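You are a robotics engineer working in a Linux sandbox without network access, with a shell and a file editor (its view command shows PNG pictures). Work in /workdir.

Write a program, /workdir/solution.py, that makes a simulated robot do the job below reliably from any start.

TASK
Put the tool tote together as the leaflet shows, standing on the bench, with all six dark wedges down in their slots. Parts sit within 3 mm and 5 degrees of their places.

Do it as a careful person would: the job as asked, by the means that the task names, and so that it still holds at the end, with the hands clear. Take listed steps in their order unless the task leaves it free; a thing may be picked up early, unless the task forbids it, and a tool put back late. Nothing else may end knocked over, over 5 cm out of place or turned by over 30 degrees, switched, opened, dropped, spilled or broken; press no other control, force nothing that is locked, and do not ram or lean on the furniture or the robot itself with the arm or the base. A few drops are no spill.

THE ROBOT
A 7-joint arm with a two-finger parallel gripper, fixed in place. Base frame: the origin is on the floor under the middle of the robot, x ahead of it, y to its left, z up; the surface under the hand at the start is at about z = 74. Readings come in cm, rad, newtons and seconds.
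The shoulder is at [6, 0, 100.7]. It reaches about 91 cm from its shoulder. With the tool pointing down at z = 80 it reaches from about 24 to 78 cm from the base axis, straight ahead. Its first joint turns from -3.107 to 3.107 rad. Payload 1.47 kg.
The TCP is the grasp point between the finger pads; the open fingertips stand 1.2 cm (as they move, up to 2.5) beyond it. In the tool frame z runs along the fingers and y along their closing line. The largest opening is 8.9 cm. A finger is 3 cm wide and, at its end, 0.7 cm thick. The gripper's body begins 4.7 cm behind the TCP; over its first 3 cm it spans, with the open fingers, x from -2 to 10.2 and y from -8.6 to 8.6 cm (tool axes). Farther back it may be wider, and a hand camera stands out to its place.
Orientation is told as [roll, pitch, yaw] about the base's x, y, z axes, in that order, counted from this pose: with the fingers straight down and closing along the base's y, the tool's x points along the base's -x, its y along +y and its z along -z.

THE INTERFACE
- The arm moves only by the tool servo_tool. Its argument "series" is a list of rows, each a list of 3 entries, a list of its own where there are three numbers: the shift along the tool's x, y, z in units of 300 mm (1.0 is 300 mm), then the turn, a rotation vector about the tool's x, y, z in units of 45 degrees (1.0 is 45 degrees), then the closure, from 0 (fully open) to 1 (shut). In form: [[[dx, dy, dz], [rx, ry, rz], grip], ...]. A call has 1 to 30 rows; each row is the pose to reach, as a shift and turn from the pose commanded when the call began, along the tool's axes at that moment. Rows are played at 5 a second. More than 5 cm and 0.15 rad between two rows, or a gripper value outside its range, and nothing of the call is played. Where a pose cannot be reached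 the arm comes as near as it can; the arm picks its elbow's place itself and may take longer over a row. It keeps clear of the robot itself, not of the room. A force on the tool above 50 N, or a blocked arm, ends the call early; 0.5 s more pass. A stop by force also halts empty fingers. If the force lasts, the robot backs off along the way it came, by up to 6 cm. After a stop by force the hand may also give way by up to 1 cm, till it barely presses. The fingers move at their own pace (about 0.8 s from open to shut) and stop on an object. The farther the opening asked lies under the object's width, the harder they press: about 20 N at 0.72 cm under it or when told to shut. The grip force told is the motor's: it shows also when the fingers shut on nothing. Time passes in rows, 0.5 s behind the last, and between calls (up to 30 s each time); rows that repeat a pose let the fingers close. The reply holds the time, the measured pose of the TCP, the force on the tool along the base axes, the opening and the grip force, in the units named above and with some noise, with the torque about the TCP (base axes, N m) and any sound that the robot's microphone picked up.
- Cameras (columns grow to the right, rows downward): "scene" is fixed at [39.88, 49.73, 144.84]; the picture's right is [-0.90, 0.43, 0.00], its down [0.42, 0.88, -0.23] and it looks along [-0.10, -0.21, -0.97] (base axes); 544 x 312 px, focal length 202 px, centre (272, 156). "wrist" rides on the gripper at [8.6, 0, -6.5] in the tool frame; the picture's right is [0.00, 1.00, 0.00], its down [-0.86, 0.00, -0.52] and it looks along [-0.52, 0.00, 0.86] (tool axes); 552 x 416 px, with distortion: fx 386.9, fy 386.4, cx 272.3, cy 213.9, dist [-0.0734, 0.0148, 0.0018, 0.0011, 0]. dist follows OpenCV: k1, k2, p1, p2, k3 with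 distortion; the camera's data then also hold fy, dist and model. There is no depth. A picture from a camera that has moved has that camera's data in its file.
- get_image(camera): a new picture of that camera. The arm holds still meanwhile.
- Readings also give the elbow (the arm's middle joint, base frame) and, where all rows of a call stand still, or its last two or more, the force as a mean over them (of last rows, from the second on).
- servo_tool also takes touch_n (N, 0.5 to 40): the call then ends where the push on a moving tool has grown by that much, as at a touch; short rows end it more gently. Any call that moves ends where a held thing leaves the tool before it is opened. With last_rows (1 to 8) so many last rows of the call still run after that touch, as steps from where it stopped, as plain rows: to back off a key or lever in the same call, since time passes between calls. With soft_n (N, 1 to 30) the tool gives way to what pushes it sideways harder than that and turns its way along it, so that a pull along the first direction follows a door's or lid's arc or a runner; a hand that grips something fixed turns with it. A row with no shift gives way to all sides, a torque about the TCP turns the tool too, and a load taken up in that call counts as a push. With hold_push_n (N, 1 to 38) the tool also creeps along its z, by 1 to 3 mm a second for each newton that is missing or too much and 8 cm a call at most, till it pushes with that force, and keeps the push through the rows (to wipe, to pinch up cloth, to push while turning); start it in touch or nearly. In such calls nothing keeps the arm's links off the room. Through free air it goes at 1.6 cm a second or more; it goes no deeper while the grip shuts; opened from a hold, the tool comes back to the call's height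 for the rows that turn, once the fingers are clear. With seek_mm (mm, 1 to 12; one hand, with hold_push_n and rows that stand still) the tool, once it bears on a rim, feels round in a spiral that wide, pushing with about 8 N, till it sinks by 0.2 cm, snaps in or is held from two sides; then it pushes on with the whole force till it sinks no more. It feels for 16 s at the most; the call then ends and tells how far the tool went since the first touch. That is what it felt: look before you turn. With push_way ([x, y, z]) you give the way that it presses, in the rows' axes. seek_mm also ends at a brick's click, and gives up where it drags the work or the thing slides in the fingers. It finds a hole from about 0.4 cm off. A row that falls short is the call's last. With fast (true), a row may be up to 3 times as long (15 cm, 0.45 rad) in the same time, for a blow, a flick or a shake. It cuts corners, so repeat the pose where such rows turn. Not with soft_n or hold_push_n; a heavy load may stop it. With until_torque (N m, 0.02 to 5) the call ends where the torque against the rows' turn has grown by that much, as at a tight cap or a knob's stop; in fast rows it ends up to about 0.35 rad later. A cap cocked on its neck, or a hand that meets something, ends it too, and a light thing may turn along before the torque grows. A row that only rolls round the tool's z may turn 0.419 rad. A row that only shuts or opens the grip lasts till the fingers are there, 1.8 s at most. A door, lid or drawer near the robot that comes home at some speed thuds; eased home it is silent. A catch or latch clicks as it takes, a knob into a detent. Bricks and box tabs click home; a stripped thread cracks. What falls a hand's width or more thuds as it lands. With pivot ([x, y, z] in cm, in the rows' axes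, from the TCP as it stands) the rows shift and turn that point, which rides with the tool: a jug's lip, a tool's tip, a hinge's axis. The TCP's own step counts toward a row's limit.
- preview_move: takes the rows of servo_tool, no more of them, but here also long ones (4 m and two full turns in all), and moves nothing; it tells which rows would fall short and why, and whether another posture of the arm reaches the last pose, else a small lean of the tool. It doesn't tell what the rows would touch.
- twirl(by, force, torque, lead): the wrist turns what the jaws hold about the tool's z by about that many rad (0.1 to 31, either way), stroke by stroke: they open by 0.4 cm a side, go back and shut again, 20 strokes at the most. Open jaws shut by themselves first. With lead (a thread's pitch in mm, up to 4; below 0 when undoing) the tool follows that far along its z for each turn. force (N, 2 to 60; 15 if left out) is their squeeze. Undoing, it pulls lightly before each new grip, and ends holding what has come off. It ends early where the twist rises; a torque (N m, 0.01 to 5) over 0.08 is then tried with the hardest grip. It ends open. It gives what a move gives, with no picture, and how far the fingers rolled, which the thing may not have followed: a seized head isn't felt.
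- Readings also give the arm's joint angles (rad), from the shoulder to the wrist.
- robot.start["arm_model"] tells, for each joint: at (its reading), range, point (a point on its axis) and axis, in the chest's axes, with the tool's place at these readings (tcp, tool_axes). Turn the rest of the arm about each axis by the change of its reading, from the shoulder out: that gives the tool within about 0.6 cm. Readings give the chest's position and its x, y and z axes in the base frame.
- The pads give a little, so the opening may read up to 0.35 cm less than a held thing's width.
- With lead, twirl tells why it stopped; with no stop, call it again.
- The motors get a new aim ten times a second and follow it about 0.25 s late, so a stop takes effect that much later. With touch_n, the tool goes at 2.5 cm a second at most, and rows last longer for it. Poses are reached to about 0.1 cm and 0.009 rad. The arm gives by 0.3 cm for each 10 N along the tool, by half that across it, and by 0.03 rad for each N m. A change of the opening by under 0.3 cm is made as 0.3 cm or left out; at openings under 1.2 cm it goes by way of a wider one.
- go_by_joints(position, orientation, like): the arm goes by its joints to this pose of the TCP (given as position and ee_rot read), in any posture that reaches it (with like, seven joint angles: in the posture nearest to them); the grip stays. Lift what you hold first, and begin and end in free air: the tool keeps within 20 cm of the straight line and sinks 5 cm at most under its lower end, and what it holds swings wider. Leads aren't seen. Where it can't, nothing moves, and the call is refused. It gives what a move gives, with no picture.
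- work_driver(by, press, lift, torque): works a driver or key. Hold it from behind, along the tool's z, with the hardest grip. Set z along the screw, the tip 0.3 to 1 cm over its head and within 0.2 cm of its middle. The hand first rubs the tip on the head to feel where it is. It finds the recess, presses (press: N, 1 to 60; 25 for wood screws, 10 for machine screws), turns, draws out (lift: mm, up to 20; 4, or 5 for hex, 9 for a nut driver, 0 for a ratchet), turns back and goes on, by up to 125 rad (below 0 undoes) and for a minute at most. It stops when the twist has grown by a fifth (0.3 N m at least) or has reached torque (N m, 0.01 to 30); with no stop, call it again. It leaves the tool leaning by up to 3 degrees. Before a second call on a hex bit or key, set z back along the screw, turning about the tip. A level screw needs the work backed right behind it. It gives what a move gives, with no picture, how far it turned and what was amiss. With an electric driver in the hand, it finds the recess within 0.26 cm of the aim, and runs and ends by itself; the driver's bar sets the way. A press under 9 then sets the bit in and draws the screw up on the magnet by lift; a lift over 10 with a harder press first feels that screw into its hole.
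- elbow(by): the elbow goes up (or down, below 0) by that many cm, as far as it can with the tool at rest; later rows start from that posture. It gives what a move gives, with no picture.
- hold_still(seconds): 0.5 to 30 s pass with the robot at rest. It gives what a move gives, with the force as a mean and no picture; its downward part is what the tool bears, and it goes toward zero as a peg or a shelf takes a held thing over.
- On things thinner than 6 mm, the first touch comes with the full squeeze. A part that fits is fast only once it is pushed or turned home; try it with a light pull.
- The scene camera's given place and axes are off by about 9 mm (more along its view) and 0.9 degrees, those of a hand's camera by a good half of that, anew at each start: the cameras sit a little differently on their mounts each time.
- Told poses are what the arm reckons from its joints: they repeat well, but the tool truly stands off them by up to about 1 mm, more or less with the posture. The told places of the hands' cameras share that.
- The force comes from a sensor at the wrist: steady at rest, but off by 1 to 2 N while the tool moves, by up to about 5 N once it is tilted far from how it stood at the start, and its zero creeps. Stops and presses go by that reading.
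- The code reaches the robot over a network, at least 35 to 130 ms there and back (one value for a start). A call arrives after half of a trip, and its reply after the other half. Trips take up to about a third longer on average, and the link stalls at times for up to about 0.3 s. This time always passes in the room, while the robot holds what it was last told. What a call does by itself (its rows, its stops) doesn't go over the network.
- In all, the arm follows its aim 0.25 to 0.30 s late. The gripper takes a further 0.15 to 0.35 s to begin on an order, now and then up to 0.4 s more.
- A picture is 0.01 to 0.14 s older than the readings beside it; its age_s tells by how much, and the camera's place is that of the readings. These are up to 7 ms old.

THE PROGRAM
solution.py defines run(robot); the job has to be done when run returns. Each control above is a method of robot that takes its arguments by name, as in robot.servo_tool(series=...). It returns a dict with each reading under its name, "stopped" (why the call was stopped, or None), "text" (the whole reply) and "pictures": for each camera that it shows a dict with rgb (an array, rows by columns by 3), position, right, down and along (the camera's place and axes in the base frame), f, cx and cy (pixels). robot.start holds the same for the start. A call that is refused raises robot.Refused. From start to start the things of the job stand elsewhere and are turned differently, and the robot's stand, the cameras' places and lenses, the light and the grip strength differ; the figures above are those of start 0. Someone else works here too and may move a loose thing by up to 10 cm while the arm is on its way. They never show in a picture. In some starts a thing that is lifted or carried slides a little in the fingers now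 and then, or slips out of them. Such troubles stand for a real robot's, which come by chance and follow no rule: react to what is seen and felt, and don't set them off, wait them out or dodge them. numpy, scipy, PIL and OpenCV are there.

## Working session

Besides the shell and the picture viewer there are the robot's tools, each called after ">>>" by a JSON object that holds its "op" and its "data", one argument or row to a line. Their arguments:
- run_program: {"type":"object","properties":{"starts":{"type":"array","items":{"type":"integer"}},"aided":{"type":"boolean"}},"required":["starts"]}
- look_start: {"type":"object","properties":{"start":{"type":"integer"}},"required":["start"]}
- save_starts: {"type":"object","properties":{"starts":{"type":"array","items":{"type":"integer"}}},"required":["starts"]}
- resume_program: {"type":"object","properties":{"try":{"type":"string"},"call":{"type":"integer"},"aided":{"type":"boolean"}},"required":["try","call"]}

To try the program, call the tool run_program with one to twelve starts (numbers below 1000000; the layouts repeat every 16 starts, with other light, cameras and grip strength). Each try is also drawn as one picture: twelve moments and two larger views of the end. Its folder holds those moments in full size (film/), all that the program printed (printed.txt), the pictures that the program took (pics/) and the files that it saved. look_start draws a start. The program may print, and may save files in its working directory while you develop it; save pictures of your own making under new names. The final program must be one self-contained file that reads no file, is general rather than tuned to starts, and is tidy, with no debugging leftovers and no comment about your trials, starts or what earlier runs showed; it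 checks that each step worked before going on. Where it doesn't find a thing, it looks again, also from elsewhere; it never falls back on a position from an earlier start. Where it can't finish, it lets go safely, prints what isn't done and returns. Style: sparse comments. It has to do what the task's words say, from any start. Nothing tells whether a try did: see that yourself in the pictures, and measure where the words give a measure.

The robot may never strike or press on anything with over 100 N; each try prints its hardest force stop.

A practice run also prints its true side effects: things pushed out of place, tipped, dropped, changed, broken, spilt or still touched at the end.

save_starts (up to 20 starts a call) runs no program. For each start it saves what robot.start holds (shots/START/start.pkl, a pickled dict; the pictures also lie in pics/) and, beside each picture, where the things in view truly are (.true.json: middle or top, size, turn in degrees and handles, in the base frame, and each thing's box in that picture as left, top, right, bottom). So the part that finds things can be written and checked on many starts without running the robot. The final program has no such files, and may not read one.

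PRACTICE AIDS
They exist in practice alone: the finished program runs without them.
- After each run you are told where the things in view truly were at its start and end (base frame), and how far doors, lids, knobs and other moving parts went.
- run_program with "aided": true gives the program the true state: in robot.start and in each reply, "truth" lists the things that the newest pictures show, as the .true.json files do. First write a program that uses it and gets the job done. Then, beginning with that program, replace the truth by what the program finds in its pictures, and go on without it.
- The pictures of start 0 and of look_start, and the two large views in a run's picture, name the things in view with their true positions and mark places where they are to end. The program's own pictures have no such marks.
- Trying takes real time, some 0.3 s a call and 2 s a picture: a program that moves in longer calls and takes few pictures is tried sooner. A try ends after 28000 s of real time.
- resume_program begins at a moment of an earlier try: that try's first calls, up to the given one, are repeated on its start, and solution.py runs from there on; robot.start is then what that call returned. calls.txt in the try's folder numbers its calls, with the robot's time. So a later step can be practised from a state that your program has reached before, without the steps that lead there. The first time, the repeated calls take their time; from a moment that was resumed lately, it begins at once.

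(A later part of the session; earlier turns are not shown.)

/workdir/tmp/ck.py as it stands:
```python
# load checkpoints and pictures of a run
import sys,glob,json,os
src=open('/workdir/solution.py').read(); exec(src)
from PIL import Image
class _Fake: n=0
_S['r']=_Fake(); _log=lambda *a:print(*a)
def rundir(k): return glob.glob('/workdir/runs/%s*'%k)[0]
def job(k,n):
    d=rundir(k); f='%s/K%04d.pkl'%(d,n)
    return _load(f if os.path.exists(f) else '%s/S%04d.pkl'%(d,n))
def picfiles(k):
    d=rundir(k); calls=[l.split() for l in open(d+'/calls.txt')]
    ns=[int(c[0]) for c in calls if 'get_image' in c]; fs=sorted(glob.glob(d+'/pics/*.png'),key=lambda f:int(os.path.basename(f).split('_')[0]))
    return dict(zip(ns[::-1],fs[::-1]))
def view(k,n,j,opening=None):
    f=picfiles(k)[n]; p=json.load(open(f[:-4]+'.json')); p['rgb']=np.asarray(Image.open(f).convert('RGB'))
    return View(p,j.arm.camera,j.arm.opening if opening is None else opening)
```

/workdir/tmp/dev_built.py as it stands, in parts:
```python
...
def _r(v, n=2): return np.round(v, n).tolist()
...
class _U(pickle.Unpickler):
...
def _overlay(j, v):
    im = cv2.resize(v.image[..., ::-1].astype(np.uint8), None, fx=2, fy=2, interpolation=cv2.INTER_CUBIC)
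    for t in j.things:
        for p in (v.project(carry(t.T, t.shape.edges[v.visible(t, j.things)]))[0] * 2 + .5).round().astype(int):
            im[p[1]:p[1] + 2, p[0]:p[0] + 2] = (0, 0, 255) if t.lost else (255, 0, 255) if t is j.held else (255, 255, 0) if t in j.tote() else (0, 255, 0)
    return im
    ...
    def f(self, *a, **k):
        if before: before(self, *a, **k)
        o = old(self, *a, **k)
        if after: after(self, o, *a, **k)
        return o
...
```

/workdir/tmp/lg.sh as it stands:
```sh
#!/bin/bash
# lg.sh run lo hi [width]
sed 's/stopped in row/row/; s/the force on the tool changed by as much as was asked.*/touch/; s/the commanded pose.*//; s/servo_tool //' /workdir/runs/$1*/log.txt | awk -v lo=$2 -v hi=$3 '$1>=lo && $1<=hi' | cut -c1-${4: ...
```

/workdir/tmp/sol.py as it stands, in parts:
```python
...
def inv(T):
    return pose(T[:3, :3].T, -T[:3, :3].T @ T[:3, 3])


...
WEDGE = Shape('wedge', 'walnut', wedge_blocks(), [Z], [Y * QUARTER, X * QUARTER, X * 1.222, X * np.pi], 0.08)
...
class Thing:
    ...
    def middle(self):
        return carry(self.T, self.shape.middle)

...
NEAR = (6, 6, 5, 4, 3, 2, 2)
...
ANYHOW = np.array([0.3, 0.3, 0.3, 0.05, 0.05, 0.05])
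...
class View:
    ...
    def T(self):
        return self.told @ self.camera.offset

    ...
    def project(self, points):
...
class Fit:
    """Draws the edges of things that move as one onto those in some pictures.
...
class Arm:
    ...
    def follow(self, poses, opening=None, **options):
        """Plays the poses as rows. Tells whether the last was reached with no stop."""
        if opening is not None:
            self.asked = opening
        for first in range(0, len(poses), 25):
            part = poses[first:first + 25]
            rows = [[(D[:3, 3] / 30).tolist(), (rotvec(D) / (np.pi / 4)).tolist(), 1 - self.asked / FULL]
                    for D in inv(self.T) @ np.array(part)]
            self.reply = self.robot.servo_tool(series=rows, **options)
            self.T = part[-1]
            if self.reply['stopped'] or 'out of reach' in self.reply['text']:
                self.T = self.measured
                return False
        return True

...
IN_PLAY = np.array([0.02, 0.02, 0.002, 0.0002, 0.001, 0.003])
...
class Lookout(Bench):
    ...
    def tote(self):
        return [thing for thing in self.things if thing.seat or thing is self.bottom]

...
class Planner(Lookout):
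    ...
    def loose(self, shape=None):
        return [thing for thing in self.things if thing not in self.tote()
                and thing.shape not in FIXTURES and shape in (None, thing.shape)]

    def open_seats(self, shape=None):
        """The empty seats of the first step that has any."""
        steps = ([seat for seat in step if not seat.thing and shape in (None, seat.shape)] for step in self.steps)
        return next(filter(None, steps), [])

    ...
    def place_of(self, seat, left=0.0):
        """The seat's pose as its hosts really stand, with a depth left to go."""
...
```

>>> {"op": "run_program", "data": {
  "starts": [234,235,236,237,238,239,240,241,242,243,244,245]
}}

```text
start 234: the program ran to its end; ended at 1707 s after 935 calls; force stops 0; side effects: none; picture: runs/028_start234/film.png
truly, at the start (base frame, cm): tote bottom middle [39.9, 39.6, 76.0], turned -37.0 degrees; tote end middle [27.4, 57.5, 82.2], turned -15.0 degrees; tote end middle [59.8, 31.9, 82.2], turned 143.0 degrees; grooved side middle [28.2, 71.8, 76.7], turned 33.0 degrees; grooved side middle [57.4, 16.5, 76.7], turned 34.0 degrees; tote divider middle [13.6, 60.6, 76.0], turned -28.0 degrees; tote divider middle [83.4, 26.7, 76.0], turned 77.0 degrees; handle bar middle [29.5, 35.5, 74.8], turned -45.0 degrees; tusk wedge middle [37.9, 61.5, 76.1], turned 36.0 degrees; tusk wedge middle [9.5, 50.1, 76.1], turned 171.0 degrees; tusk wedge middle [41.0, 11.7, 76.1], turned 127.0 degrees; tusk wedge middle [54.3, 42.1, 76.1], turned -14.0 degrees; tusk wedge middle [38.7, 15.5, 76.1], turned -136.0 degrees; tusk wedge middle [9.1, 44.3, 76.1], turned 109.0 degrees; key stand middle [25.6, 29.9, 75.4], turned -45.0 degrees; leaflet middle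 [59.7, 62.0, 87.3], turned -40.0 degrees
truly, at the end (base frame, cm): tote bottom middle [41.4, 40.5, 76.0], turned -37.0 degrees; tote end middle [32.9, 47.1, 82.2], turned -37.0 degrees; tote end middle [50.0, 34.0, 82.2], turned 143.0 degrees; grooved side middle [44.9, 45.0, 79.3], turned 143.0 degrees; grooved side middle [38.0, 36.1, 79.3], turned -37.0 degrees; tote divider middle [38.8, 42.6, 80.0], turned 53.0 degrees; tote divider middle [44.2, 38.5, 80.0], turned -127.0 degrees; handle bar middle [41.4, 40.6, 88.2], turned 142.0 degrees; tusk wedge middle [33.4, 50.0, 77.9], turned -37.0 degrees; tusk wedge middle [51.0, 33.2, 88.9], turned 143.0 degrees; tusk wedge middle [31.8, 47.9, 88.9], turned 143.0 degrees; leaflet middle [59.7, 62.0, 87.3], turned -40.0 degrees; key stand middle [25.6, 29.9, 75.4], turned -45.0 degrees
Trying again: the tote has moved.
Trying again: the tote has moved.
The tote is assembled.
seated 13 cpu 226

start 235: the program ran to its end; ended at 2630 s after 1543 calls; force stops 0; side effects: none; picture: runs/028_start235/film.png
truly, at the start (base frame, cm): tote bottom middle [41.5, 33.1, 76.0], turned -48.0 degrees; tote end middle [32.6, 58.5, 82.2], turned -51.0 degrees; tote end middle [59.0, 22.2, 82.2], turned 121.0 degrees; grooved side middle [27.3, 61.8, 76.7], turned 44.0 degrees; grooved side middle [66.1, 15.3, 76.7], turned 56.0 degrees; tote divider middle [16.8, 41.3, 76.0], turned 2.0 degrees; tote divider middle [79.0, 8.4, 76.0], turned 115.0 degrees; handle bar middle [34.3, 24.9, 74.8], turned -43.0 degrees; tusk wedge middle [25.8, 16.3, 76.1], turned 106.0 degrees; tusk wedge middle [45.9, 49.2, 76.1], turned 161.0 degrees; tusk wedge middle [47.8, 12.0, 76.1], turned 39.0 degrees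; tusk wedge middle [42.2, 45.1, 76.1], turned -154.0 degrees; tusk wedge middle [50.9, 7.6, 76.1], turned -90.0 degrees; tusk wedge middle [21.8, 20.3, 76.1], turned 82.0 degrees; key stand middle [29.1, 19.2, 75.4], turned -45.0 degrees
truly, at the end (base frame, cm): tote bottom middle [40.2, 32.5, 76.0], turned -51.0 degrees; tote end middle [33.4, 40.9, 82.2], turned -50.0 degrees; tote end middle [47.1, 24.1, 82.2], turned 129.0 degrees; grooved side middle [35.9, 28.9, 79.3], turned -51.0 degrees; grooved side middle [44.4, 36.2, 79.2], turned 129.0 degrees; tote divider middle [38.0, 35.2, 80.0], turned 41.0 degrees; tote divider middle [42.3, 29.9, 80.0], turned -139.0 degrees; handle bar middle [40.2, 32.5, 88.2], turned -51.0 degrees; tusk wedge middle [30.5, 40.3, 77.9], turned 130.0 degrees; tusk wedge middle [34.5, 43.6, 77.9], turned -50.0 degrees; tusk wedge middle [32.6, 41.9, 88.9], turned -50.0 degrees; key stand middle [29.1, 19.2, 75.4], turned -45.0 degrees; leaflet middle [60.9, 58.3, 87.3], turned -46.0 degrees
Trying again: the divider does not enter.
Trying again: the divider does not enter.
Trying again: the divider does not enter.
Trying again: the divider sticks.
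Trying again: the divider sticks.
Trying again: the divider sticks.
Trying again: things have moved.
The tote is assembled.
seated 13 cpu 288

start 236: the program ran to its end; ended at 1236 s after 705 calls; force stops 0; side effects: none; picture: runs/028_start236/film.png
truly, at the start (base frame, cm): tote bottom middle [44.9, 37.1, 76.0], turned 123.0 degrees; tote end middle [25.6, 51.9, 82.2], turned -51.0 degrees; tote end middle [55.5, 13.3, 82.2], turned 125.0 degrees; grooved side middle [21.8, 54.9, 76.7], turned 45.0 degrees; grooved side middle [64.1, 10.9, 76.7], turned 43.0 degrees; tote divider middle [21.8, 64.0, 76.0], turned -135.0 degrees; tote divider middle [74.2, 2.4, 76.0], turned 180.0 degrees; handle bar middle [34.0, 30.9, 74.8], turned -52.0 degrees; tusk wedge middle [14.4, 38.6, 76.1], turned -133.0 degrees; tusk wedge middle [24.0, 17.5, 76.1], turned 175.0 degrees; tusk wedge middle [44.4, 15.3, 76.1], turned 126.0 degrees; tusk wedge middle [45.0, 1.4, 76.1], turned 143.0 degrees; tusk wedge middle [66.3, 19.5, 76.1], turned -77.0 degrees; tusk wedge middle [51.0, 0.6, 76.1], turned -144.0 degrees; key stand middle [29.1, 19.2, 75.4], turned -45.0 degrees
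truly, at the end (base frame, cm): tote bottom middle [44.8, 36.4, 76.0], turned 122.0 degrees; tote end middle [39.1, 45.6, 82.2], turned -58.0 degrees; tote end middle [50.6, 27.3, 82.2], turned 122.0 degrees; grooved side middle [49.5, 39.5, 79.3], turned 122.0 degrees; grooved side middle [40.0, 33.5, 79.3], turned -58.0 degrees; tote divider middle [43.0, 39.4, 80.0], turned -148.0 degrees; tote divider middle [46.6, 33.6, 80.0], turned -148.0 degrees; handle bar middle [44.8, 36.4, 88.2], turned -58.0 degrees; tusk wedge middle [36.2, 45.3, 77.9], turned -58.0 degrees; tusk wedge middle [24.0, 17.5, 76.1], turned 175.0 degrees; tusk wedge middle [51.3, 26.2, 88.9], turned 122.0 degrees; tusk wedge middle [40.6, 48.1, 77.9], turned -58.0 degrees; key stand middle [29.1, 19.2, 75.4], turned -45.0 degrees
Stopped: row 1 steps farther than a row can; nothing moved.
Not in place: wedge
seated 12 cpu 154

start 237: the program ran to its end; ended at 1723 s after 890 calls; force stops 0; side effects: none; picture: runs/028_start237/film.png
truly, at the start (base frame, cm): tote bottom middle [47.1, 32.6, 76.0], turned 134.0 degrees; tote end middle [32.1, 47.3, 82.2], turned -56.0 degrees; tote end middle [62.6, 21.7, 82.2], turned 123.0 degrees; grooved side middle [21.8, 59.8, 76.7], turned 64.0 degrees; grooved side middle [70.0, 18.3, 76.7], turned 42.0 degrees; tote divider middle [15.8, 40.7, 76.0], turned 134.0 degrees; tote divider middle [79.4, 11.5, 76.0], turned -8.0 degrees; handle bar middle [34.1, 24.2, 74.8], turned -45.0 degrees; tusk wedge middle [12.8, 37.0, 76.1], turned 73.0 degrees; tusk wedge middle [47.5, 10.7, 76.1], turned -26.0 degrees; tusk wedge middle [56.4, 11.4, 76.1], turned -75.0 degrees; tusk wedge middle [57.0, 35.0, 76.1], turned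 -83.0 degrees; tusk wedge middle [41.3, 26.5, 76.1], turned 30.0 degrees; tusk wedge middle [30.6, 35.5, 76.1], turned 113.0 degrees; key stand middle [29.1, 19.2, 75.4], turned -45.0 degrees; leaflet middle [57.5, 55.9, 87.3], turned -48.0 degrees
truly, at the end (base frame, cm): tote bottom middle [47.5, 32.9, 76.0], turned 139.0 degrees; tote end middle [39.4, 40.0, 82.2], turned -42.0 degrees; tote end middle [55.7, 25.8, 82.2], turned 139.0 degrees; grooved side middle [43.9, 28.7, 79.3], turned -41.0 degrees; grooved side middle [51.3, 37.1, 79.3], turned 139.0 degrees; tote divider middle [45.0, 35.1, 80.0], turned -131.0 degrees; tote divider middle [50.1, 30.6, 80.0], turned -131.0 degrees; handle bar middle [47.6, 32.9, 88.2], turned -41.0 degrees; tusk wedge middle [38.4, 40.9, 88.9], turned 139.0 degrees; tusk wedge middle [36.7, 38.9, 77.9], turned 138.0 degrees; tusk wedge middle [40.1, 42.8, 77.9], turned -41.0 degrees; leaflet middle [57.5, 55.9, 87.3], turned -48.0 degrees; key stand middle [29.1, 19.2, 75.4], turned -45.0 degrees
Trying again: stopped on the way.
Trying again: stopped on the way.
Trying again: stopped on the way.
Trying again: stopped on the way.
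Trying again: the wedge cannot be moved.
Trying again: the wedge cannot be moved.
Trying again: the wedge cannot be moved.
Trying again: the wedge cannot be moved.
Trying again: the wedge cannot be moved.
Trying again: the wedge cannot be moved.
Trying again: the wedge cannot be moved.
seated 12 cpu 290

start 238: the program ran to its end; ended at 2200 s after 999 calls; force stops 0; side effects: none; picture: runs/028_start238/film.png
truly, at the start (base frame, cm): tote bottom middle [46.8, 26.7, 76.0], turned 136.0 degrees; tote end middle [38.6, 53.4, 82.2], turned -39.0 degrees; tote end middle [61.6, 11.8, 82.2], turned 126.0 degrees; grooved side middle [30.0, 54.0, 76.7], turned 51.0 degrees; grooved side middle [68.1, 7.3, 76.7], turned 30.0 degrees; tote divider middle [14.8, 42.5, 76.0], turned 100.0 degrees; tote divider middle [51.7, 6.8, 76.0], turned 137.0 degrees; handle bar middle [56.3, 34.6, 74.8], turned 133.0 degrees; tusk wedge middle [44.1, 9.3, 76.1], turned 178.0 degrees; tusk wedge middle [29.3, 39.6, 76.1], turned -73.0 degrees; tusk wedge middle [33.6, 25.7, 76.1], turned -41.0 degrees; tusk wedge middle [17.8, 27.2, 76.1], turned -49.0 degrees; tusk wedge middle [36.3, 19.3, 76.1], turned 169.0 degrees; tusk wedge middle [43.8, 16.8, 76.1], turned 41.0 degrees
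truly, at the end (base frame, cm): tote bottom middle [46.9, 26.1, 76.0], turned 139.0 degrees; tote end middle [38.8, 33.2, 82.2], turned -42.0 degrees; tote end middle [55.1, 19.0, 82.2], turned 139.0 degrees; grooved side middle [50.6, 30.4, 79.3], turned 139.0 degrees; grooved side middle [43.1, 22.0, 79.2], turned -41.0 degrees; tote divider middle [44.3, 28.5, 80.0], turned 48.0 degrees; tote divider middle [49.4, 24.0, 80.0], turned -132.0 degrees; handle bar middle [46.9, 26.1, 88.2], turned -41.0 degrees; tusk wedge middle [37.8, 34.1, 88.9], turned 138.0 degrees; tusk wedge middle [36.1, 32.1, 77.9], turned -42.0 degrees; tusk wedge middle [39.5, 36.0, 77.9], turned -41.0 degrees; tusk wedge middle [43.8, 16.8, 76.1], turned 41.0 degrees; key stand middle [32.7, 15.7, 75.4], turned -45.0 degrees; leaflet middle [69.9, 41.1, 87.3], turned -46.0 degrees
Trying again: the fingers met something.
Trying again: the fingers met something.
Trying again: the fingers met something.
Trying again: the fingers met something.
Trying again: the fingers met something.
Trying again: the fingers met something.
Trying again: the fingers met something.
Trying again: the fingers met something.
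Trying again: the fingers met something.
Trying again: the fingers met something.
Trying again: the fingers met something.
seated 12 cpu 337

start 239: the program ran to its end; ended at 1751 s after 911 calls; force stops 0; side effects: none; picture: runs/028_start239/film.png
truly, at the start (base frame, cm): tote bottom middle [46.8, 38.0, 76.0], turned -43.0 degrees; tote end middle [32.9, 63.9, 82.2], turned -41.0 degrees; tote end middle [57.7, 23.8, 82.2], turned 136.0 degrees; grooved side middle [21.6, 59.4, 76.7], turned 46.0 degrees; grooved side middle [56.6, 12.3, 76.7], turned 59.0 degrees; tote divider middle [34.6, 78.3, 76.0], turned 177.0 degrees; tote divider middle [80.2, 24.8, 76.0], turned 65.0 degrees; handle bar middle [33.3, 33.8, 74.8], turned -47.0 degrees; tusk wedge middle [12.5, 36.4, 76.1], turned 162.0 degrees; tusk wedge middle [9.6, 52.5, 76.1], turned 51.0 degrees; tusk wedge middle [24.4, 56.6, 76.1], turned 16.0 degrees; tusk wedge middle [37.8, 54.0, 76.1], turned 4.0 degrees; tusk wedge middle [16.7, 44.3, 76.1], turned -128.0 degrees; tusk wedge middle [69.0, 9.0, 76.1], turned -97.0 degrees; key stand middle [29.1, 26.3, 75.4], turned -45.0 degrees; leaflet middle [65.2, 53.3, 87.3], turned -47.0 degrees
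truly, at the end (base frame, cm): tote bottom middle [46.9, 37.3, 76.0], turned -43.0 degrees; tote end middle [39.0, 44.7, 82.2], turned -43.0 degrees; tote end middle [54.8, 29.9, 82.2], turned 137.0 degrees; grooved side middle [50.6, 41.5, 79.3], turned 137.0 degrees; grooved side middle [42.9, 33.3, 79.3], turned -43.0 degrees; tote divider middle [44.3, 39.7, 80.0], turned 47.0 degrees; tote divider middle [49.3, 35.1, 80.0], turned 47.0 degrees; handle bar middle [46.9, 37.3, 88.2], turned 137.0 degrees; tusk wedge middle [36.3, 43.7, 77.9], turned 137.0 degrees; tusk wedge middle [39.8, 47.5, 77.9], turned 137.0 degrees; tusk wedge middle [38.0, 45.6, 88.9], turned -43.0 degrees; leaflet middle [65.2, 53.3, 87.3], turned -47.0 degrees; key stand middle [29.1, 26.3, 75.4], turned -45.0 degrees
Trying again: things have moved.
The tote is assembled.
seated 13 cpu 261

start 240: the program ran to its end; ended at 1054 s after 474 calls; force stops 0; side effects: none; picture: runs/028_start240/film.png
truly, at the start (base frame, cm): tote bottom middle [51.6, 35.4, 76.0], turned -54.0 degrees; tote end middle [37.3, 60.6, 82.2], turned -43.0 degrees; tote end middle [72.5, 29.3, 82.2], turned 135.0 degrees; grooved side middle [30.4, 65.2, 76.7], turned 42.0 degrees; grooved side middle [68.6, 17.5, 76.7], turned 48.0 degrees; tote divider middle [53.5, 48.0, 76.0], turned 138.0 degrees; tote divider middle [74.7, 8.4, 76.0], turned -147.0 degrees; handle bar middle [42.4, 28.4, 74.8], turned -50.0 degrees; tusk wedge middle [40.2, 53.1, 76.1], turned -76.0 degrees; tusk wedge middle [23.3, 46.3, 76.1], turned 10.0 degrees; tusk wedge middle [25.9, 43.2, 76.1], turned -35.0 degrees; tusk wedge middle [54.0, 15.2, 76.1], turned 167.0 degrees; tusk wedge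 middle [30.5, 46.4, 76.1], turned -154.0 degrees; tusk wedge middle [57.3, 9.5, 76.1], turned 5.0 degrees; key stand middle [36.2, 26.3, 75.4], turned -45.0 degrees
truly, at the end (base frame, cm): tote bottom middle [45.3, 36.4, 76.0], turned -56.0 degrees; tote end middle [37.3, 60.6, 82.2], turned -43.0 degrees; tote end middle [65.1, 33.6, 82.2], turned -150.0 degrees; grooved side middle [30.4, 65.2, 76.7], turned 42.0 degrees; grooved side middle [68.6, 17.5, 76.7], turned 48.0 degrees; tote divider middle [53.5, 48.0, 76.0], turned 138.0 degrees; tote divider middle [74.7, 8.4, 76.0], turned -147.0 degrees; handle bar middle [42.4, 28.4, 74.8], turned -50.0 degrees; tusk wedge middle [40.2, 53.1, 76.1], turned -76.0 degrees; tusk wedge middle [23.3, 46.3, 76.1], turned 10.0 degrees; tusk wedge middle [25.9, 43.2, 76.1], turned -35.0 degrees; tusk wedge middle [54.0, 15.2, 76.1], turned 167.0 degrees; tusk wedge middle [17.0, 50.1, 76.1], turned -16.0 degrees; tusk wedge middle [57.3, 9.5, 76.1], turned 5.0 degrees; leaflet middle [64.6, 62.5, 87.3], turned -51.0 degrees; key stand middle [36.2, 26.3, 75.4], turned -45.0 degrees
Trying again: the fingers met something.
Trying again: the end slipped out.
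Not in place: end, end, wedge, wedge, wedge, wedge, side, side, divider, divider, handle bar, wedge, wedge
seated 0 cpu 375

start 241: the program ran to its end; ended at 2756 s after 1363 calls; force stops 0; side effects: none; picture: runs/028_start241/film.png
truly, at the start (base frame, cm): tote bottom middle [55.5, 32.8, 76.0], turned -56.0 degrees; tote end middle [44.4, 55.4, 82.2], turned -46.0 degrees; tote end middle [78.9, 22.1, 82.2], turned 137.0 degrees; grooved side middle [38.9, 56.9, 76.7], turned 41.0 degrees; grooved side middle [76.1, 8.9, 76.7], turned 42.0 degrees; tote divider middle [32.5, 57.8, 76.0], turned 39.0 degrees; tote divider middle [85.7, 5.3, 76.0], turned 48.0 degrees; handle bar middle [72.9, 23.8, 74.8], turned -136.0 degrees; tusk wedge middle [66.1, 46.4, 76.1], turned 43.0 degrees; tusk wedge middle [33.5, 42.6, 76.1], turned -71.0 degrees; tusk wedge middle [53.1, 50.2, 76.1], turned 44.0 degrees; tusk wedge middle [29.6, 33.5, 76.1], turned -119.0 degrees; tusk wedge middle [67.6, 12.7, 76.1], turned 130.0 degrees; tusk wedge middle [65.6, 38.5, 76.1], turned -12.0 degrees; key stand middle [46.8, 22.8, 75.4], turned -45.0 degrees
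truly, at the end (base frame, cm): tote bottom middle [55.7, 33.1, 76.0], turned -51.0 degrees; tote end middle [48.9, 41.5, 82.2], turned -51.0 degrees; grooved side middle [60.0, 36.8, 79.3], turned 130.0 degrees; grooved side middle [51.4, 29.6, 79.3], turned -51.0 degrees; tote divider middle [57.9, 30.6, 80.0], turned 40.0 degrees; tote divider middle [53.5, 35.8, 80.0], turned 40.0 degrees; handle bar middle [55.8, 33.1, 88.2], turned 129.0 degrees; tusk wedge middle [48.1, 42.5, 88.9], turned -51.0 degrees; tusk wedge middle [50.1, 44.1, 77.9], turned -51.0 degrees; tusk wedge middle [46.1, 40.8, 77.9], turned -51.0 degrees; key stand middle [46.8, 22.8, 75.4], turned -45.0 degrees; leaflet middle [76.5, 57.7, 87.3], turned -48.0 degrees
Trying again: the wedge slipped out.
Trying again: the wedge slipped out.
Trying again: the wedge slipped out.
Trying again: the wedge slipped out.
Trying again: the side has slid in the fingers.
Trying again: the divider does not enter.
Trying again: stopped on the way.
Trying again: stopped on the way.
Trying again: stopped on the way.
Trying again: stopped on the way.
Trying again: the wedge cannot be moved.
seated 12 cpu 371

start 242: the program ran to its end; ended at 2019 s after 1014 calls; force stops 0; side effects: none; picture: runs/028_start242/film.png
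truly, at the start (base frame, cm): tote bottom middle [45.6, 49.3, 76.0], turned 129.0 degrees; tote end middle [31.6, 62.6, 82.2], turned -58.0 degrees; tote end middle [65.7, 28.5, 82.2], turned 149.0 degrees; grooved side middle [24.5, 71.0, 76.7], turned 46.0 degrees; grooved side middle [72.3, 22.2, 76.7], turned 60.0 degrees; tote divider middle [17.0, 49.8, 76.0], turned 161.0 degrees; tote divider middle [78.3, 4.9, 76.0], turned -125.0 degrees; handle bar middle [41.5, 34.1, 74.8], turned -31.0 degrees; tusk wedge middle [25.3, 64.6, 76.1], turned 127.0 degrees; tusk wedge middle [29.2, 47.3, 76.1], turned -89.0 degrees; tusk wedge middle [57.5, 33.2, 76.1], turned -151.0 degrees; tusk wedge middle [25.0, 54.5, 76.1], turned 25.0 degrees; tusk wedge middle [64.2, 39.0, 76.1], turned -61.0 degrees; tusk wedge middle [54.6, 16.5, 76.1], turned -71.0 degrees; key stand middle [32.7, 29.9, 75.4], turned -45.0 degrees
truly, at the end (base frame, cm): tote bottom middle [47.8, 49.7, 76.0], turned 154.0 degrees; tote end middle [38.1, 54.6, 82.2], turned -27.0 degrees; tote end middle [57.5, 45.0, 82.2], turned 154.0 degrees; grooved side middle [45.2, 44.7, 79.3], turned -26.0 degrees; grooved side middle [50.3, 54.8, 79.3], turned 154.0 degrees; tote divider middle [44.7, 51.2, 80.0], turned -117.0 degrees; tote divider middle [50.8, 48.2, 80.0], turned 63.0 degrees; handle bar middle [47.8, 49.8, 88.2], turned -26.0 degrees; tusk wedge middle [36.9, 55.1, 88.9], turned 153.0 degrees; tusk wedge middle [35.7, 52.8, 77.9], turned -27.0 degrees; leaflet middle [70.5, 60.1, 87.3], turned -51.0 degrees; key stand middle [32.7, 29.9, 75.4], turned -45.0 degrees
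Trying again: the fingers met something.
Trying again: no handle bar can be brought to its place.
Trying again: no handle bar can be brought to its place.
Trying again: no handle bar can be brought to its place.
Trying again: stopped on the way.
Trying again: stopped on the way.
Trying again: stopped on the way.
Trying again: stopped on the way.
Trying again: the wedge cannot be moved.
Trying again: the wedge cannot be moved.
Trying again: the wedge cannot be moved.
seated 12 cpu 366

start 243: the program ran to its end; ended at 1742 s after 946 calls; force stops 0; side effects: none; picture: runs/028_start243/film.png
truly, at the start (base frame, cm): tote bottom middle [51.1, 37.4, 76.0], turned 141.0 degrees; tote end middle [33.2, 58.0, 82.2], turned -35.0 degrees; tote end middle [67.0, 22.7, 82.2], turned 121.0 degrees; grooved side middle [24.2, 63.6, 76.7], turned 40.0 degrees; grooved side middle [75.0, 18.4, 76.7], turned 62.0 degrees; tote divider middle [9.9, 45.3, 76.0], turned 137.0 degrees; tote divider middle [47.0, 27.3, 76.0], turned -42.0 degrees; handle bar middle [37.8, 25.2, 74.8], turned -46.0 degrees; tusk wedge middle [39.3, 51.6, 76.1], turned 106.0 degrees; tusk wedge middle [54.1, 12.5, 76.1], turned -50.0 degrees; tusk wedge middle [29.6, 40.3, 76.1], turned -92.0 degrees; tusk wedge middle [36.4, 48.2, 76.1], turned 16.0 degrees; tusk wedge middle [47.2, 8.9, 76.1], turned -70.0 degrees; key stand middle [32.7, 22.8, 75.4], turned -45.0 degrees
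truly, at the end (base frame, cm): tote bottom middle [50.7, 37.6, 76.0], turned 140.0 degrees; tote end middle [42.5, 44.6, 82.2], turned -40.0 degrees; tote end middle [58.9, 30.5, 82.2], turned 140.0 degrees; grooved side middle [46.9, 33.4, 79.3], turned -40.0 degrees; grooved side middle [54.2, 41.9, 79.3], turned 140.0 degrees; tote divider middle [48.0, 39.9, 80.0], turned 50.0 degrees; tote divider middle [53.2, 35.5, 80.0], turned -130.0 degrees; handle bar middle [50.7, 37.6, 88.2], turned -41.0 degrees; tusk wedge middle [41.5, 45.5, 88.9], turned 139.0 degrees; tusk wedge middle [43.2, 47.4, 77.9], turned -40.0 degrees; tusk wedge middle [39.8, 43.4, 77.9], turned -40.0 degrees; leaflet middle [62.9, 55.1, 87.3], turned -44.0 degrees; key stand middle [32.7, 22.8, 75.4], turned -45.0 degrees
Trying again: the handle bar sticks.
Not in place: wedge
seated 12 cpu 230

start 244: the program ran to its end; ended at 1457 s after 820 calls; force stops 0; side effects: none; picture: runs/028_start244/film.png
truly, at the start (base frame, cm): tote bottom middle [43.8, 39.4, 76.0], turned -65.0 degrees; tote end middle [30.3, 53.0, 82.2], turned -47.0 degrees; tote end middle [67.0, 20.7, 82.2], turned 131.0 degrees; grooved side middle [25.3, 57.3, 76.7], turned 58.0 degrees; grooved side middle [74.0, 17.6, 76.7], turned 43.0 degrees; tote divider middle [9.0, 47.8, 76.0], turned 63.0 degrees; tote divider middle [55.0, 10.8, 76.0], turned -137.0 degrees; handle bar middle [28.1, 29.2, 74.8], turned 141.0 degrees; tusk wedge middle [13.1, 32.5, 76.1], turned 177.0 degrees; tusk wedge middle [17.6, 44.2, 76.1], turned 76.0 degrees; tusk wedge middle [30.7, 34.4, 76.1], turned 61.0 degrees; tusk wedge middle [35.6, 29.7, 76.1], turned 93.0 degrees; tusk wedge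 middle [45.8, 19.4, 76.1], turned -152.0 degrees; tusk wedge middle [47.8, 0.9, 76.1], turned -156.0 degrees; key stand middle [29.1, 19.2, 75.4], turned -45.0 degrees
truly, at the end (base frame, cm): tote bottom middle [44.5, 38.0, 76.0], turned -59.0 degrees; tote end middle [38.9, 47.2, 82.2], turned -59.0 degrees; tote end middle [50.2, 28.7, 82.2], turned 121.0 degrees; grooved side middle [49.3, 41.0, 79.3], turned 121.0 degrees; grooved side middle [39.7, 35.2, 79.3], turned -59.0 degrees; tote divider middle [42.7, 41.0, 80.0], turned 31.0 degrees; tote divider middle [46.2, 35.2, 80.0], turned -149.0 degrees; handle bar middle [44.6, 38.0, 88.2], turned 121.0 degrees; tusk wedge middle [38.2, 48.3, 88.9], turned 121.0 degrees; tusk wedge middle [36.1, 47.0, 77.9], turned 121.0 degrees; tusk wedge middle [40.5, 49.7, 77.9], turned 121.0 degrees; leaflet middle [61.1, 57.5, 87.3], turned -38.0 degrees; key stand middle [29.1, 19.2, 75.4], turned -45.0 degrees
The tote is assembled.
seated 13 cpu 188

start 245: the program ran to its end; ended at 1648 s after 892 calls; force stops 0; side effects: none; picture: runs/028_start245/film.png
truly, at the start (base frame, cm): tote bottom middle [46.0, 29.0, 76.0], turned -45.0 degrees; tote end middle [31.3, 47.1, 82.2], turned -57.0 degrees; tote end middle [62.0, 17.2, 82.2], turned 143.0 degrees; grooved side middle [22.0, 49.2, 76.7], turned 48.0 degrees; grooved side middle [74.8, 16.2, 76.7], turned 44.0 degrees; tote divider middle [17.9, 52.4, 76.0], turned 59.0 degrees; tote divider middle [63.0, -4.2, 76.0], turned 30.0 degrees; handle bar middle [37.3, 18.5, 74.8], turned -47.0 degrees; tusk wedge middle [31.0, 38.0, 76.1], turned 1.0 degrees; tusk wedge middle [45.9, 39.3, 76.1], turned 51.0 degrees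; tusk wedge middle [58.4, 34.9, 76.1], turned 145.0 degrees; tusk wedge middle [15.4, 37.5, 76.1], turned 146.0 degrees; tusk wedge middle [45.9, 17.2, 76.1], turned 92.0 degrees; tusk wedge middle [54.2, 1.4, 76.1], turned -127.0 degrees; key stand middle [32.7, 15.7, 75.4], turned -45.0 degrees
truly, at the end (base frame, cm): tote bottom middle [45.3, 29.1, 76.0], turned -46.0 degrees; tote end middle [37.8, 36.9, 82.2], turned -46.0 degrees; tote end middle [52.9, 21.3, 82.2], turned 134.0 degrees; grooved side middle [41.2, 25.3, 79.3], turned -46.0 degrees; grooved side middle [49.3, 33.1, 79.3], turned 134.0 degrees; tote divider middle [42.9, 31.7, 80.0], turned 44.0 degrees; tote divider middle [47.6, 26.8, 80.0], turned 44.0 degrees; handle bar middle [45.4, 29.1, 88.2], turned -46.0 degrees; tusk wedge middle [35.1, 36.0, 77.9], turned 134.0 degrees; tusk wedge middle [38.8, 39.7, 77.9], turned -46.0 degrees; tusk wedge middle [37.0, 37.8, 88.9], turned 134.0 degrees; tusk wedge middle [53.9, 20.4, 88.9], turned -46.0 degrees; key stand middle [32.7, 15.7, 75.4], turned -45.0 degrees; leaflet middle [63.3, 54.5, 87.3], turned -44.0 degrees
Trying again: things have moved.
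The tote is assembled.
seated 13 cpu 188
```

```bash
cd /workdir; for s in 237 241 242; do echo "=== $s"; n=$(grep -n "TROUBLE stopped" runs/028_start$s/log.txt | head -1 | cut -d: -f1); sed -n "$((n-22)),$((n+3))p" runs/028_start$s/log.txt | sed 's/stopped in row/row/; s/the force on the tool changed by as much as was asked.*/touch/; s/servo_tool //' | cut -c1-150; done
```

```text
=== 237
 788 look held 0.78/50 d[-0.13, -0.01, 0.06] r[0.0, 0.005, -0.0] left 4.22 miss [[15.4, -1.5, 0.0]] rot [0.003, 0.001, -0.003] tote 0.84/281 [47.02, 3
 788 align 2.2 0
 790 look held 0.62/49 d[-0.13, 0.02, 0.06] r[-0.001, 0.005, -0.0] left 2.40 miss [[-0.4, -1.3, 0.0]] rot [0.008, -0.001, -0.007] tote 0.82/312 [47.03
 792 look held 0.67/49 d[-0.13, 0.02, 0.06] r[-0.001, 0.005, -0.0] left 2.52 miss [[0.1, -0.6, 0.0]] rot [-0.003, 0.003, 0.004] tote 0.84/308 [47.02, 
 800   creep True steps 7 of 0.72 F [-0.1, 0.1, 0.0, 0.1, 0.1, 0.3, 0.3, 0.1]
 801 look held 0.74/42 d[-0.13, 0.01, 0.06] r[-0.0, 0.005, -0.0] left 1.80 miss [[0.0, -0.3, 0.0]] rot [-0.002, 0.004, 0.005] tote 0.84/309 [47.0, 32.
 814   creep False steps 11 of 1.3 F [0.2, 0.1, 0.2, 0.3, 0.3, 0.4, 0.2, 0.6, 0.2, 0.2, 2.2, 4.3]
 817 look  tote 0.85/467 [47.0, 32.38, 73.94] [-0.0, -0.0] 
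 817 check True False [0.06, -0.04, -0.02] [-0.0, 0.0, 0.0]
 817 inspect
 833 check True False [-0.0, -0.01, -0.0] [0.0, 0.0, -0.001]
 833 check True False [0.01, -0.01, 0.0] [0.0, -0.0, -0.004]
 833 check True False [0.04, 0.01, 0.0] [-0.0, 0.0, -0.001]
 833 check True False [-0.01, -0.02, 0.0] [0.0, 0.0, 0.001]
 833 check True False [-0.01, 0.01, -0.0] [-0.0, -0.0, 0.003]
 833 check True False [0.01, -0.02, 0.0] [0.0, -0.0, 0.0]
 833 check False False [0.04, 0.01, 0.39] [-0.0, 0.004, -0.0]
 833 check True False [0.05, -0.03, -0.0] [0.0, -0.0, -0.0]
 833   inspected 13
 833 == next wedge done 12 clock 1518.8 cpu 174
 833 press
 835   ! row 7: touch
 836 TROUBLE stopped on the way
 836 == next wedge done 12 clock 1545.8 cpu 174
 836 press
 838   ! row 7: touch
=== 241
1291   route short 0 2 top 17.2
1293 look held 0.69/53 d[0.12, 0.06, -0.08] r[-0.002, -0.002, 0.0] left 4.32 miss [[-13.5, 0.6, 0.0]] rot [-0.0, 0.002, -0.007] tote 0.72/278 [55.15, 
1293 align 2.2 0
1295 look held 0.66/63 d[0.15, 0.01, 0.72] r[-0.001, -0.001, 0.0] left 1.64 miss [[0.5, -0.7, 0.0]] rot [-0.004, -0.003, -0.007] tote 0.64/307 [55.15,
1300   creep True steps 4 of 0.4 F [0.1, -0.0, 0.0, 0.0, 0.0]
1301 look held 0.73/56 d[0.15, -0.0, 0.72] r[-0.0, -0.001, 0.0] left 1.23 miss [[0.4, -0.7, 0.0]] rot [-0.004, -0.003, -0.008] tote 0.65/297 [55.15, 3
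1316   creep True steps 13 of 1.3 F [0.1, 0.1, 0.1, 0.0, 0.1, 0.2, 0.1, 0.2, 0.3, 0.2, 0.3, 0.1, 0.2, 0.2]
1319 look  tote 0.75/449 [55.12, 32.82, 73.95] [0.0, -0.0] 
1319 check True False [0.07, 0.01, -0.01] [0.0, 0.0, -0.001]
1319 inspect
1335 check True False [0.02, 0.05, 0.0] [0.0, -0.0, 0.001]
1335 check True False [0.01, -0.07, 0.0] [-0.0, 0.0, 0.002]
1335 check True False [-0.04, -0.04, -0.0] [-0.0, 0.0, 0.002]
1335 check True False [0.08, 0.05, 0.0] [0.0, 0.0, 0.006]
1335 check True False [-0.05, -0.05, -0.0] [-0.0, -0.0, 0.008]
1335 check False False [0.03, 0.01, 0.39] [-0.0, 0.003, -0.0]
1335 check True False [0.03, 0.05, 0.0] [-0.0, -0.0, 0.0]
1335 check True False [-0.04, -0.04, -0.0] [0.0, -0.0, 0.0]
1335   inspected 13
1335 == next wedge done 12 clock 2670.5 cpu 341
1335 press
1337   ! row 7: touch
1338 TROUBLE stopped on the way
1338 == next wedge done 12 clock 2698.1 cpu 342
1338 press
1340   ! row 7: touch
=== 242
 889   route short 0 2 top 17.3
 891 look held 0.70/77 d[0.02, -0.0, 0.11] r[0.0, 0.003, -0.0] left 4.27 miss [[-16.5, 0.9, 0.0]] rot [-0.002, 0.003, -0.002] tote 0.81/281 [46.19, 48
 891 align 2.2 0
 893 look held 0.57/77 d[0.02, -0.01, 0.11] r[-0.0, 0.003, -0.0] left 2.51 miss [[0.1, 0.4, 0.0]] rot [-0.0, 0.0, -0.0] tote 0.80/308 [46.22, 48.28, 7
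 901   creep True steps 7 of 0.71 F [-1.5, -1.7, -1.4, -1.1, -1.3, -1.2, -1.3, -1.4]
 902 look held 0.58/70 d[0.02, -0.01, 0.11] r[0.0, 0.003, -0.0] left 1.78 miss [[0.3, 0.4, 0.0]] rot [-0.0, 0.001, 0.0] tote 0.80/316 [46.23, 48.27, 7
 915   creep False steps 11 of 1.3 F [-1.1, -1.2, -1.2, -1.5, -1.1, -1.4, -1.4, -0.9, -1.0, -1.0, 0.8, 2.7]
 918 look  tote 0.78/478 [46.19, 48.24, 73.94] [-0.0, 0.0] 
 918 check True False [0.04, -0.06, -0.0] [0.0, -0.0, 0.0]
 918 inspect
 934 check True False [0.0, 0.01, 0.0] [-0.0, 0.0, -0.003]
 934 check True False [0.04, -0.0, 0.0] [0.0, -0.0, -0.003]
 934 check True False [-0.03, -0.0, 0.0] [-0.0, -0.0, -0.002]
 934 check True False [-0.01, -0.02, 0.0] [-0.0, -0.0, 0.005]
 934 check True False [-0.0, 0.0, -0.0] [-0.0, 0.0, 0.004]
 934 check True False [0.04, -0.05, -0.0] [-0.0, -0.0, 0.0]
 934 check False False [0.03, 0.01, 0.39] [-0.0, 0.003, -0.0]
 934 check True False [-0.02, 0.0, 0.0] [0.0, 0.0, -0.0]
 934   inspected 13
 934 == next wedge done 12 clock 1717.9 cpu 225
 934 press
 936   ! row 7: touch
 937 TROUBLE stopped on the way
 937 == next wedge done 12 clock 1743.6 cpu 225
 937 press
 939   ! row 7: touch
```

```bash
cd /workdir; export OMP_NUM_THREADS=1; cat > tmp/b7.py <<'E'
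exec(open('/workdir/tmp/ck.py').read()); _log=lambda *a:0
ims=[]
for s,n in ((237,833),(242,934)):
    run='028_start%d'%s; j=job(run,n); pf=picfiles(run); ns=[k for k in sorted(pf) if n-16<k<=n]
    w=j.loose(WEDGE)[0]; print(s,ns,_r(w.middle),[ _r((inv(j.bottom.T)@w.T)[:3,3])])
    seat=j.open_seats()[0]; row=[]
    for k in ns:
        v=view(run,k,j,8.88); im=_overlay(j,v); uv=(v.project(w.middle[None])[0][0]*2).astype(int)
        im=cv2.copyMakeBorder(im,300,300,300,300,0); u=np.clip(uv,0,[1100,830])+300
        row.append(im[u[1]-170:u[1]+170,u[0]-170:u[0]+170])
        others=[t for t in j.things if t is not w]
        print('  ',k,[(d,(lambda f:(_r(f.score),int(f.count),int(f.total)))(Fit([Thing(WEDGE,j.place_of(seat,d))],[v],others,ANYHOW/100,spans=(2,2)))) for d in (0,0.4)])
    ims.append(np.hstack(row))
cv2.imwrite('/workdir/tmp/v.png',np.vstack(ims))
E
python3 tmp/b7.py
```

```text
237 [822, 826, 829, 833] [53.63, 21.95, 78.27] [[-12.13, 2.59, 2.19]]
   822 [(0, (0.54, 12, 29)), (0.4, (0.5, 14, 30))]
   826 [(0, (0.0, 0, 0)), (0.4, (0.0, 0, 0))]
   829 [(0, (0.0, 0, 0)), (0.4, (0.0, 0, 0))]
   833 [(0, (0.0, 0, 0)), (0.4, (0.0, 0, 0))]
242 [921, 926, 930, 934] [53.89, 38.49, 78.22] [[-12.12, 2.59, 2.19]]
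   921 [(0, (0.54, 12, 26)), (0.4, (0.52, 14, 27))]
   926 [(0, (0.0, 0, 0)), (0.4, (0.0, 0, 0))]
   930 [(0, (0.0, 0, 0)), (0.4, (0.0, 0, 0))]
   934 [(0, (0.0, 0, 0)), (0.4, (0.0, 0, 0))]
```

View /workdir/tmp/v.png

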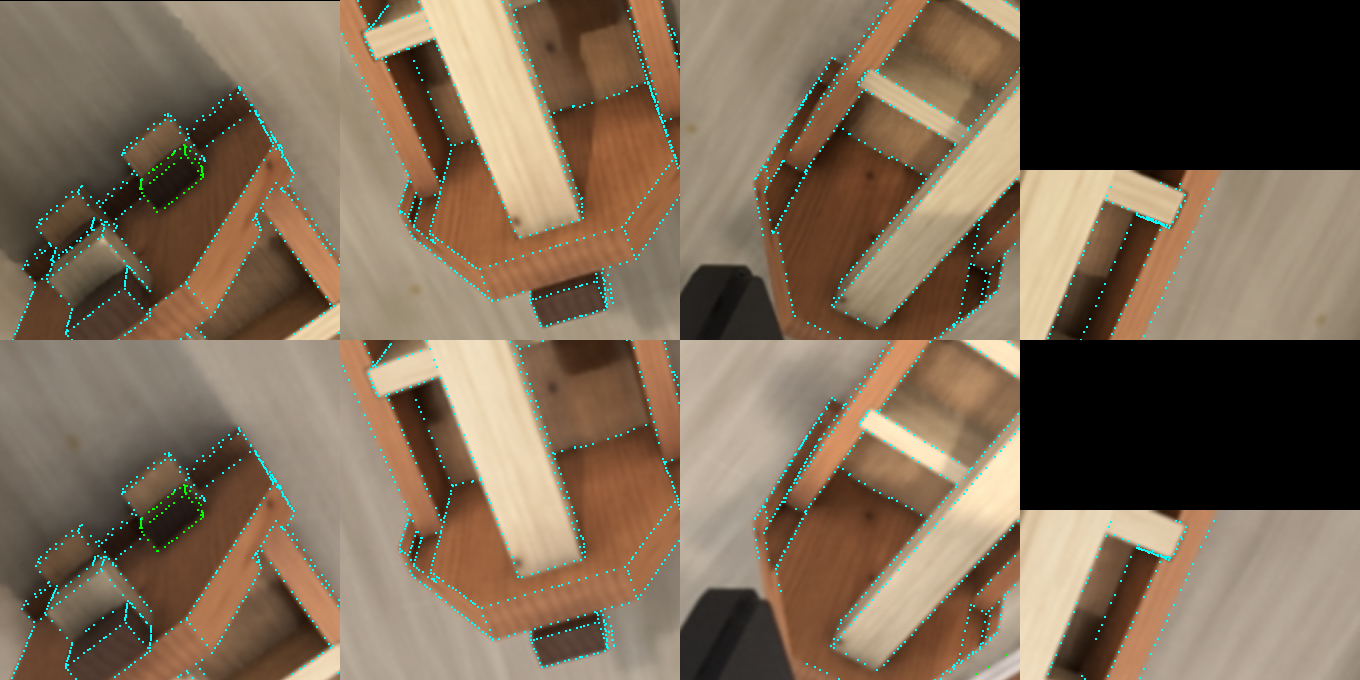

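```bash
cd /workdir; export OMP_NUM_THREADS=1; cat > tmp/b8.py <<'E'
exec(open('/workdir/tmp/ck.py').read())
_l=_log; _log=lambda *a:0
for s,n0,n in ((237,817,833),(242,918,934),(241,1319,1335)):
    run='028_start%d'%s; j=job(run,n); pf=picfiles(run); ns=[k for k in sorted(pf) if n0<k<=n]
    views=[view(run,k,j,8.88) for k in ns]
    w=j.loose(WEDGE)[0]; seat=j.open_seats()[0]; others=[t for t in j.things if t is not w]
    print(s,ns,_r(seat.T[:3,3]))
    w.T=j.place_of(seat); f=Fit([w],views,j.things,IN_PLAY,spans=(2,2)); print(' gate',f.count)
    for d in (0,0.4,0.8):
        f=Fit([Thing(WEDGE,j.place_of(seat,d))],views,others,ANYHOW/10,spans=NEAR); print('  ',d,_r(f.score),f.count,_r(f.total),_r(f.merit),_r((inv(j.place_of(seat))@f.T)[:3,3]))
    print('  counts',[(t.shape.name[:3],int(Fit([t],views,j.things,IN_PLAY,spans=(2,2)).count)) for t in j.tote()])
E
python3 tmp/b8.py
```

```text
237 [822, 826, 829, 833] [-12.08, 2.6, 1.8]
 gate 12
   0 0.62 12 27.99 17.27 [0.01, 0.01, -0.0]
   0.4 0.7 31 50.89 35.42 [0.04, 0.01, 0.39]
   0.8 0.44 33 31.19 13.64 [0.01, 0.0, 0.8]
  counts [('bot', 102), ('end', 364), ('end', 355), ('sid', 181), ('sid', 214), ('han', 234), ('div', 89), ('div', 71), ('wed', 76), ('wed', 12), ('wed', 8), ('wed', 8), ('wed', 79)]
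242 [921, 926, 930, 934] [-12.08, 2.6, 1.8]
 gate 12
   0 0.58 12 23.88 13.91 [0.01, -0.0, -0.0]
   0.4 0.66 31 46.69 31.02 [0.03, 0.01, 0.39]
   0.8 0.4 15 16.86 6.67 [0.01, 0.0, 0.8]
  counts [('bot', 98), ('end', 350), ('end', 368), ('sid', 224), ('sid', 211), ('han', 237), ('div', 72), ('div', 79), ('wed', 83), ('wed', 7), ('wed', 8), ('wed', 12), ('wed', 75)]
241 [1323, 1327, 1331, 1335] [-12.08, 2.6, 1.8]
 gate 12
   0 0.57 12 23.76 13.54 [0.0, 0.01, 0.0]
   0.4 0.62 31 49.7 30.96 [0.03, 0.01, 0.39]
   0.8 0.38 24 28.08 10.55 [0.01, 0.01, 0.8]
  counts [('bot', 54), ('end', 349), ('end', 344), ('sid', 205), ('sid', 186), ('han', 235), ('div', 87), ('div', 85), ('wed', 9), ('wed', 72), ('wed', 7), ('wed', 12), ('wed', 61)]
```

```bash
cd /workdir; grep -n "range = " src/10_geom.py; echo "=== 236"; bash tmp/lg.sh 028_start236 690 720 150 | tail -8; echo "=== 238"; n=$(grep -n "TROUBLE" runs/028_start238/log.txt | head -1 | cut -d: -f1); sed -n "$((n-6)),$((n+12))p" runs/028_start238/log.txt | sed 's/stopped in row/row/; s/the force on the tool changed by as much as was asked.*/touch/; s/servo_tool //' | cut -c1-150; echo "=== 243"; grep -n "survey\|TROUBLE\|== next" runs/028_start243/log.txt | cut -c1-90 | (head -2; tail -4)
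```

```text
196:        self.range = 11 / ((np.arange(len(rows)) * 0.618) % 1 + 0.01)  # from afar fewer points will do
=== 236
 696   creep False steps 11 of 1.3 F [-0.4, -0.4, -0.5, -0.6, -0.5, -0.4, -0.4, -0.4, -0.4, -0.4, 1.1, 3.2]
 699 look  tote 0.83/391 [44.79, 36.37, 73.89] [-0.0, -0.0] 
 699 check True False [0.06, 0.01, -0.01] [-0.0, -0.0, -0.001]
 699 == next wedge done 12 clock 1217.0 cpu 153
 699 take wedge [23.8, 17.5, 76.0] G [1.2, 0.0, 4.35] tilt 0.0 w 2.4 goal 0.7
 703 look  tote 0.00/0 [44.79, 36.37, 73.88] [-0.0, 0.0] 
=== 238
 793 look  tote 0.80/383 [46.96, 26.11, 73.88] [0.0, -0.0] 
 793 check True False [0.04, 0.0, 0.0] [0.0, 0.0, -0.0]
 793 == next wedge done 12 clock 1457.9 cpu 156
 793 take wedge [43.8, 16.9, 76.0] G [0.0, -1.2, 5.6] tilt 0.0 w 1.2 goal 0.7
 797 look  tote 0.84/173 [46.99, 26.11, 73.83] [-0.0, -0.0] 
 798   ! row 9: touch
 799 TROUBLE the fingers met something
 799 == next wedge done 12 clock 1477.9 cpu 157
 799 find wedge [43.8, 16.8, 76.0]
 808   cand [(0.78, 135, [43.8, 16.9, 76.0], [0.0, 0.0, 1.0]), (0.76, 141, [43.8, 16.9, 76.0], [-0.0, -0.0, 1.0]), (0.76, 141, [43.8, 16.9, 76.0], [-0
 808   found [43.8, 16.9, 76.0] up [0.0, 0.0, 1.0]
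 808 check True False [-0.03, -0.0, -0.0] [0.0, -0.0, -0.003]
 808 check True False [-0.02, -0.01, -0.0] [-0.0, 0.0, -0.002]
 808 check True False [0.04, -0.01, -0.0] [0.0, -0.0, -0.001]
 808 check True False [-0.0, 0.08, -0.0] [0.0, -0.0, -0.011]
 808 check True False [-0.01, -0.09, 0.0] [-0.0, 0.0, -0.011]
 808 take wedge [43.8, 16.9, 76.0] G [0.0, -1.2, 5.6] tilt 0.0 w 1.2 goal 0.7
 813 look  tote 0.84/182 [46.91, 26.12, 73.92] [-0.0, -0.0] 
 814   ! row 9: touch
=== 243
1:  29 survey 16 level 73.79 cam [-0.07, -0.05, -0.15]
2:  29 == next end done 0 clock 65.2 cpu 45
```

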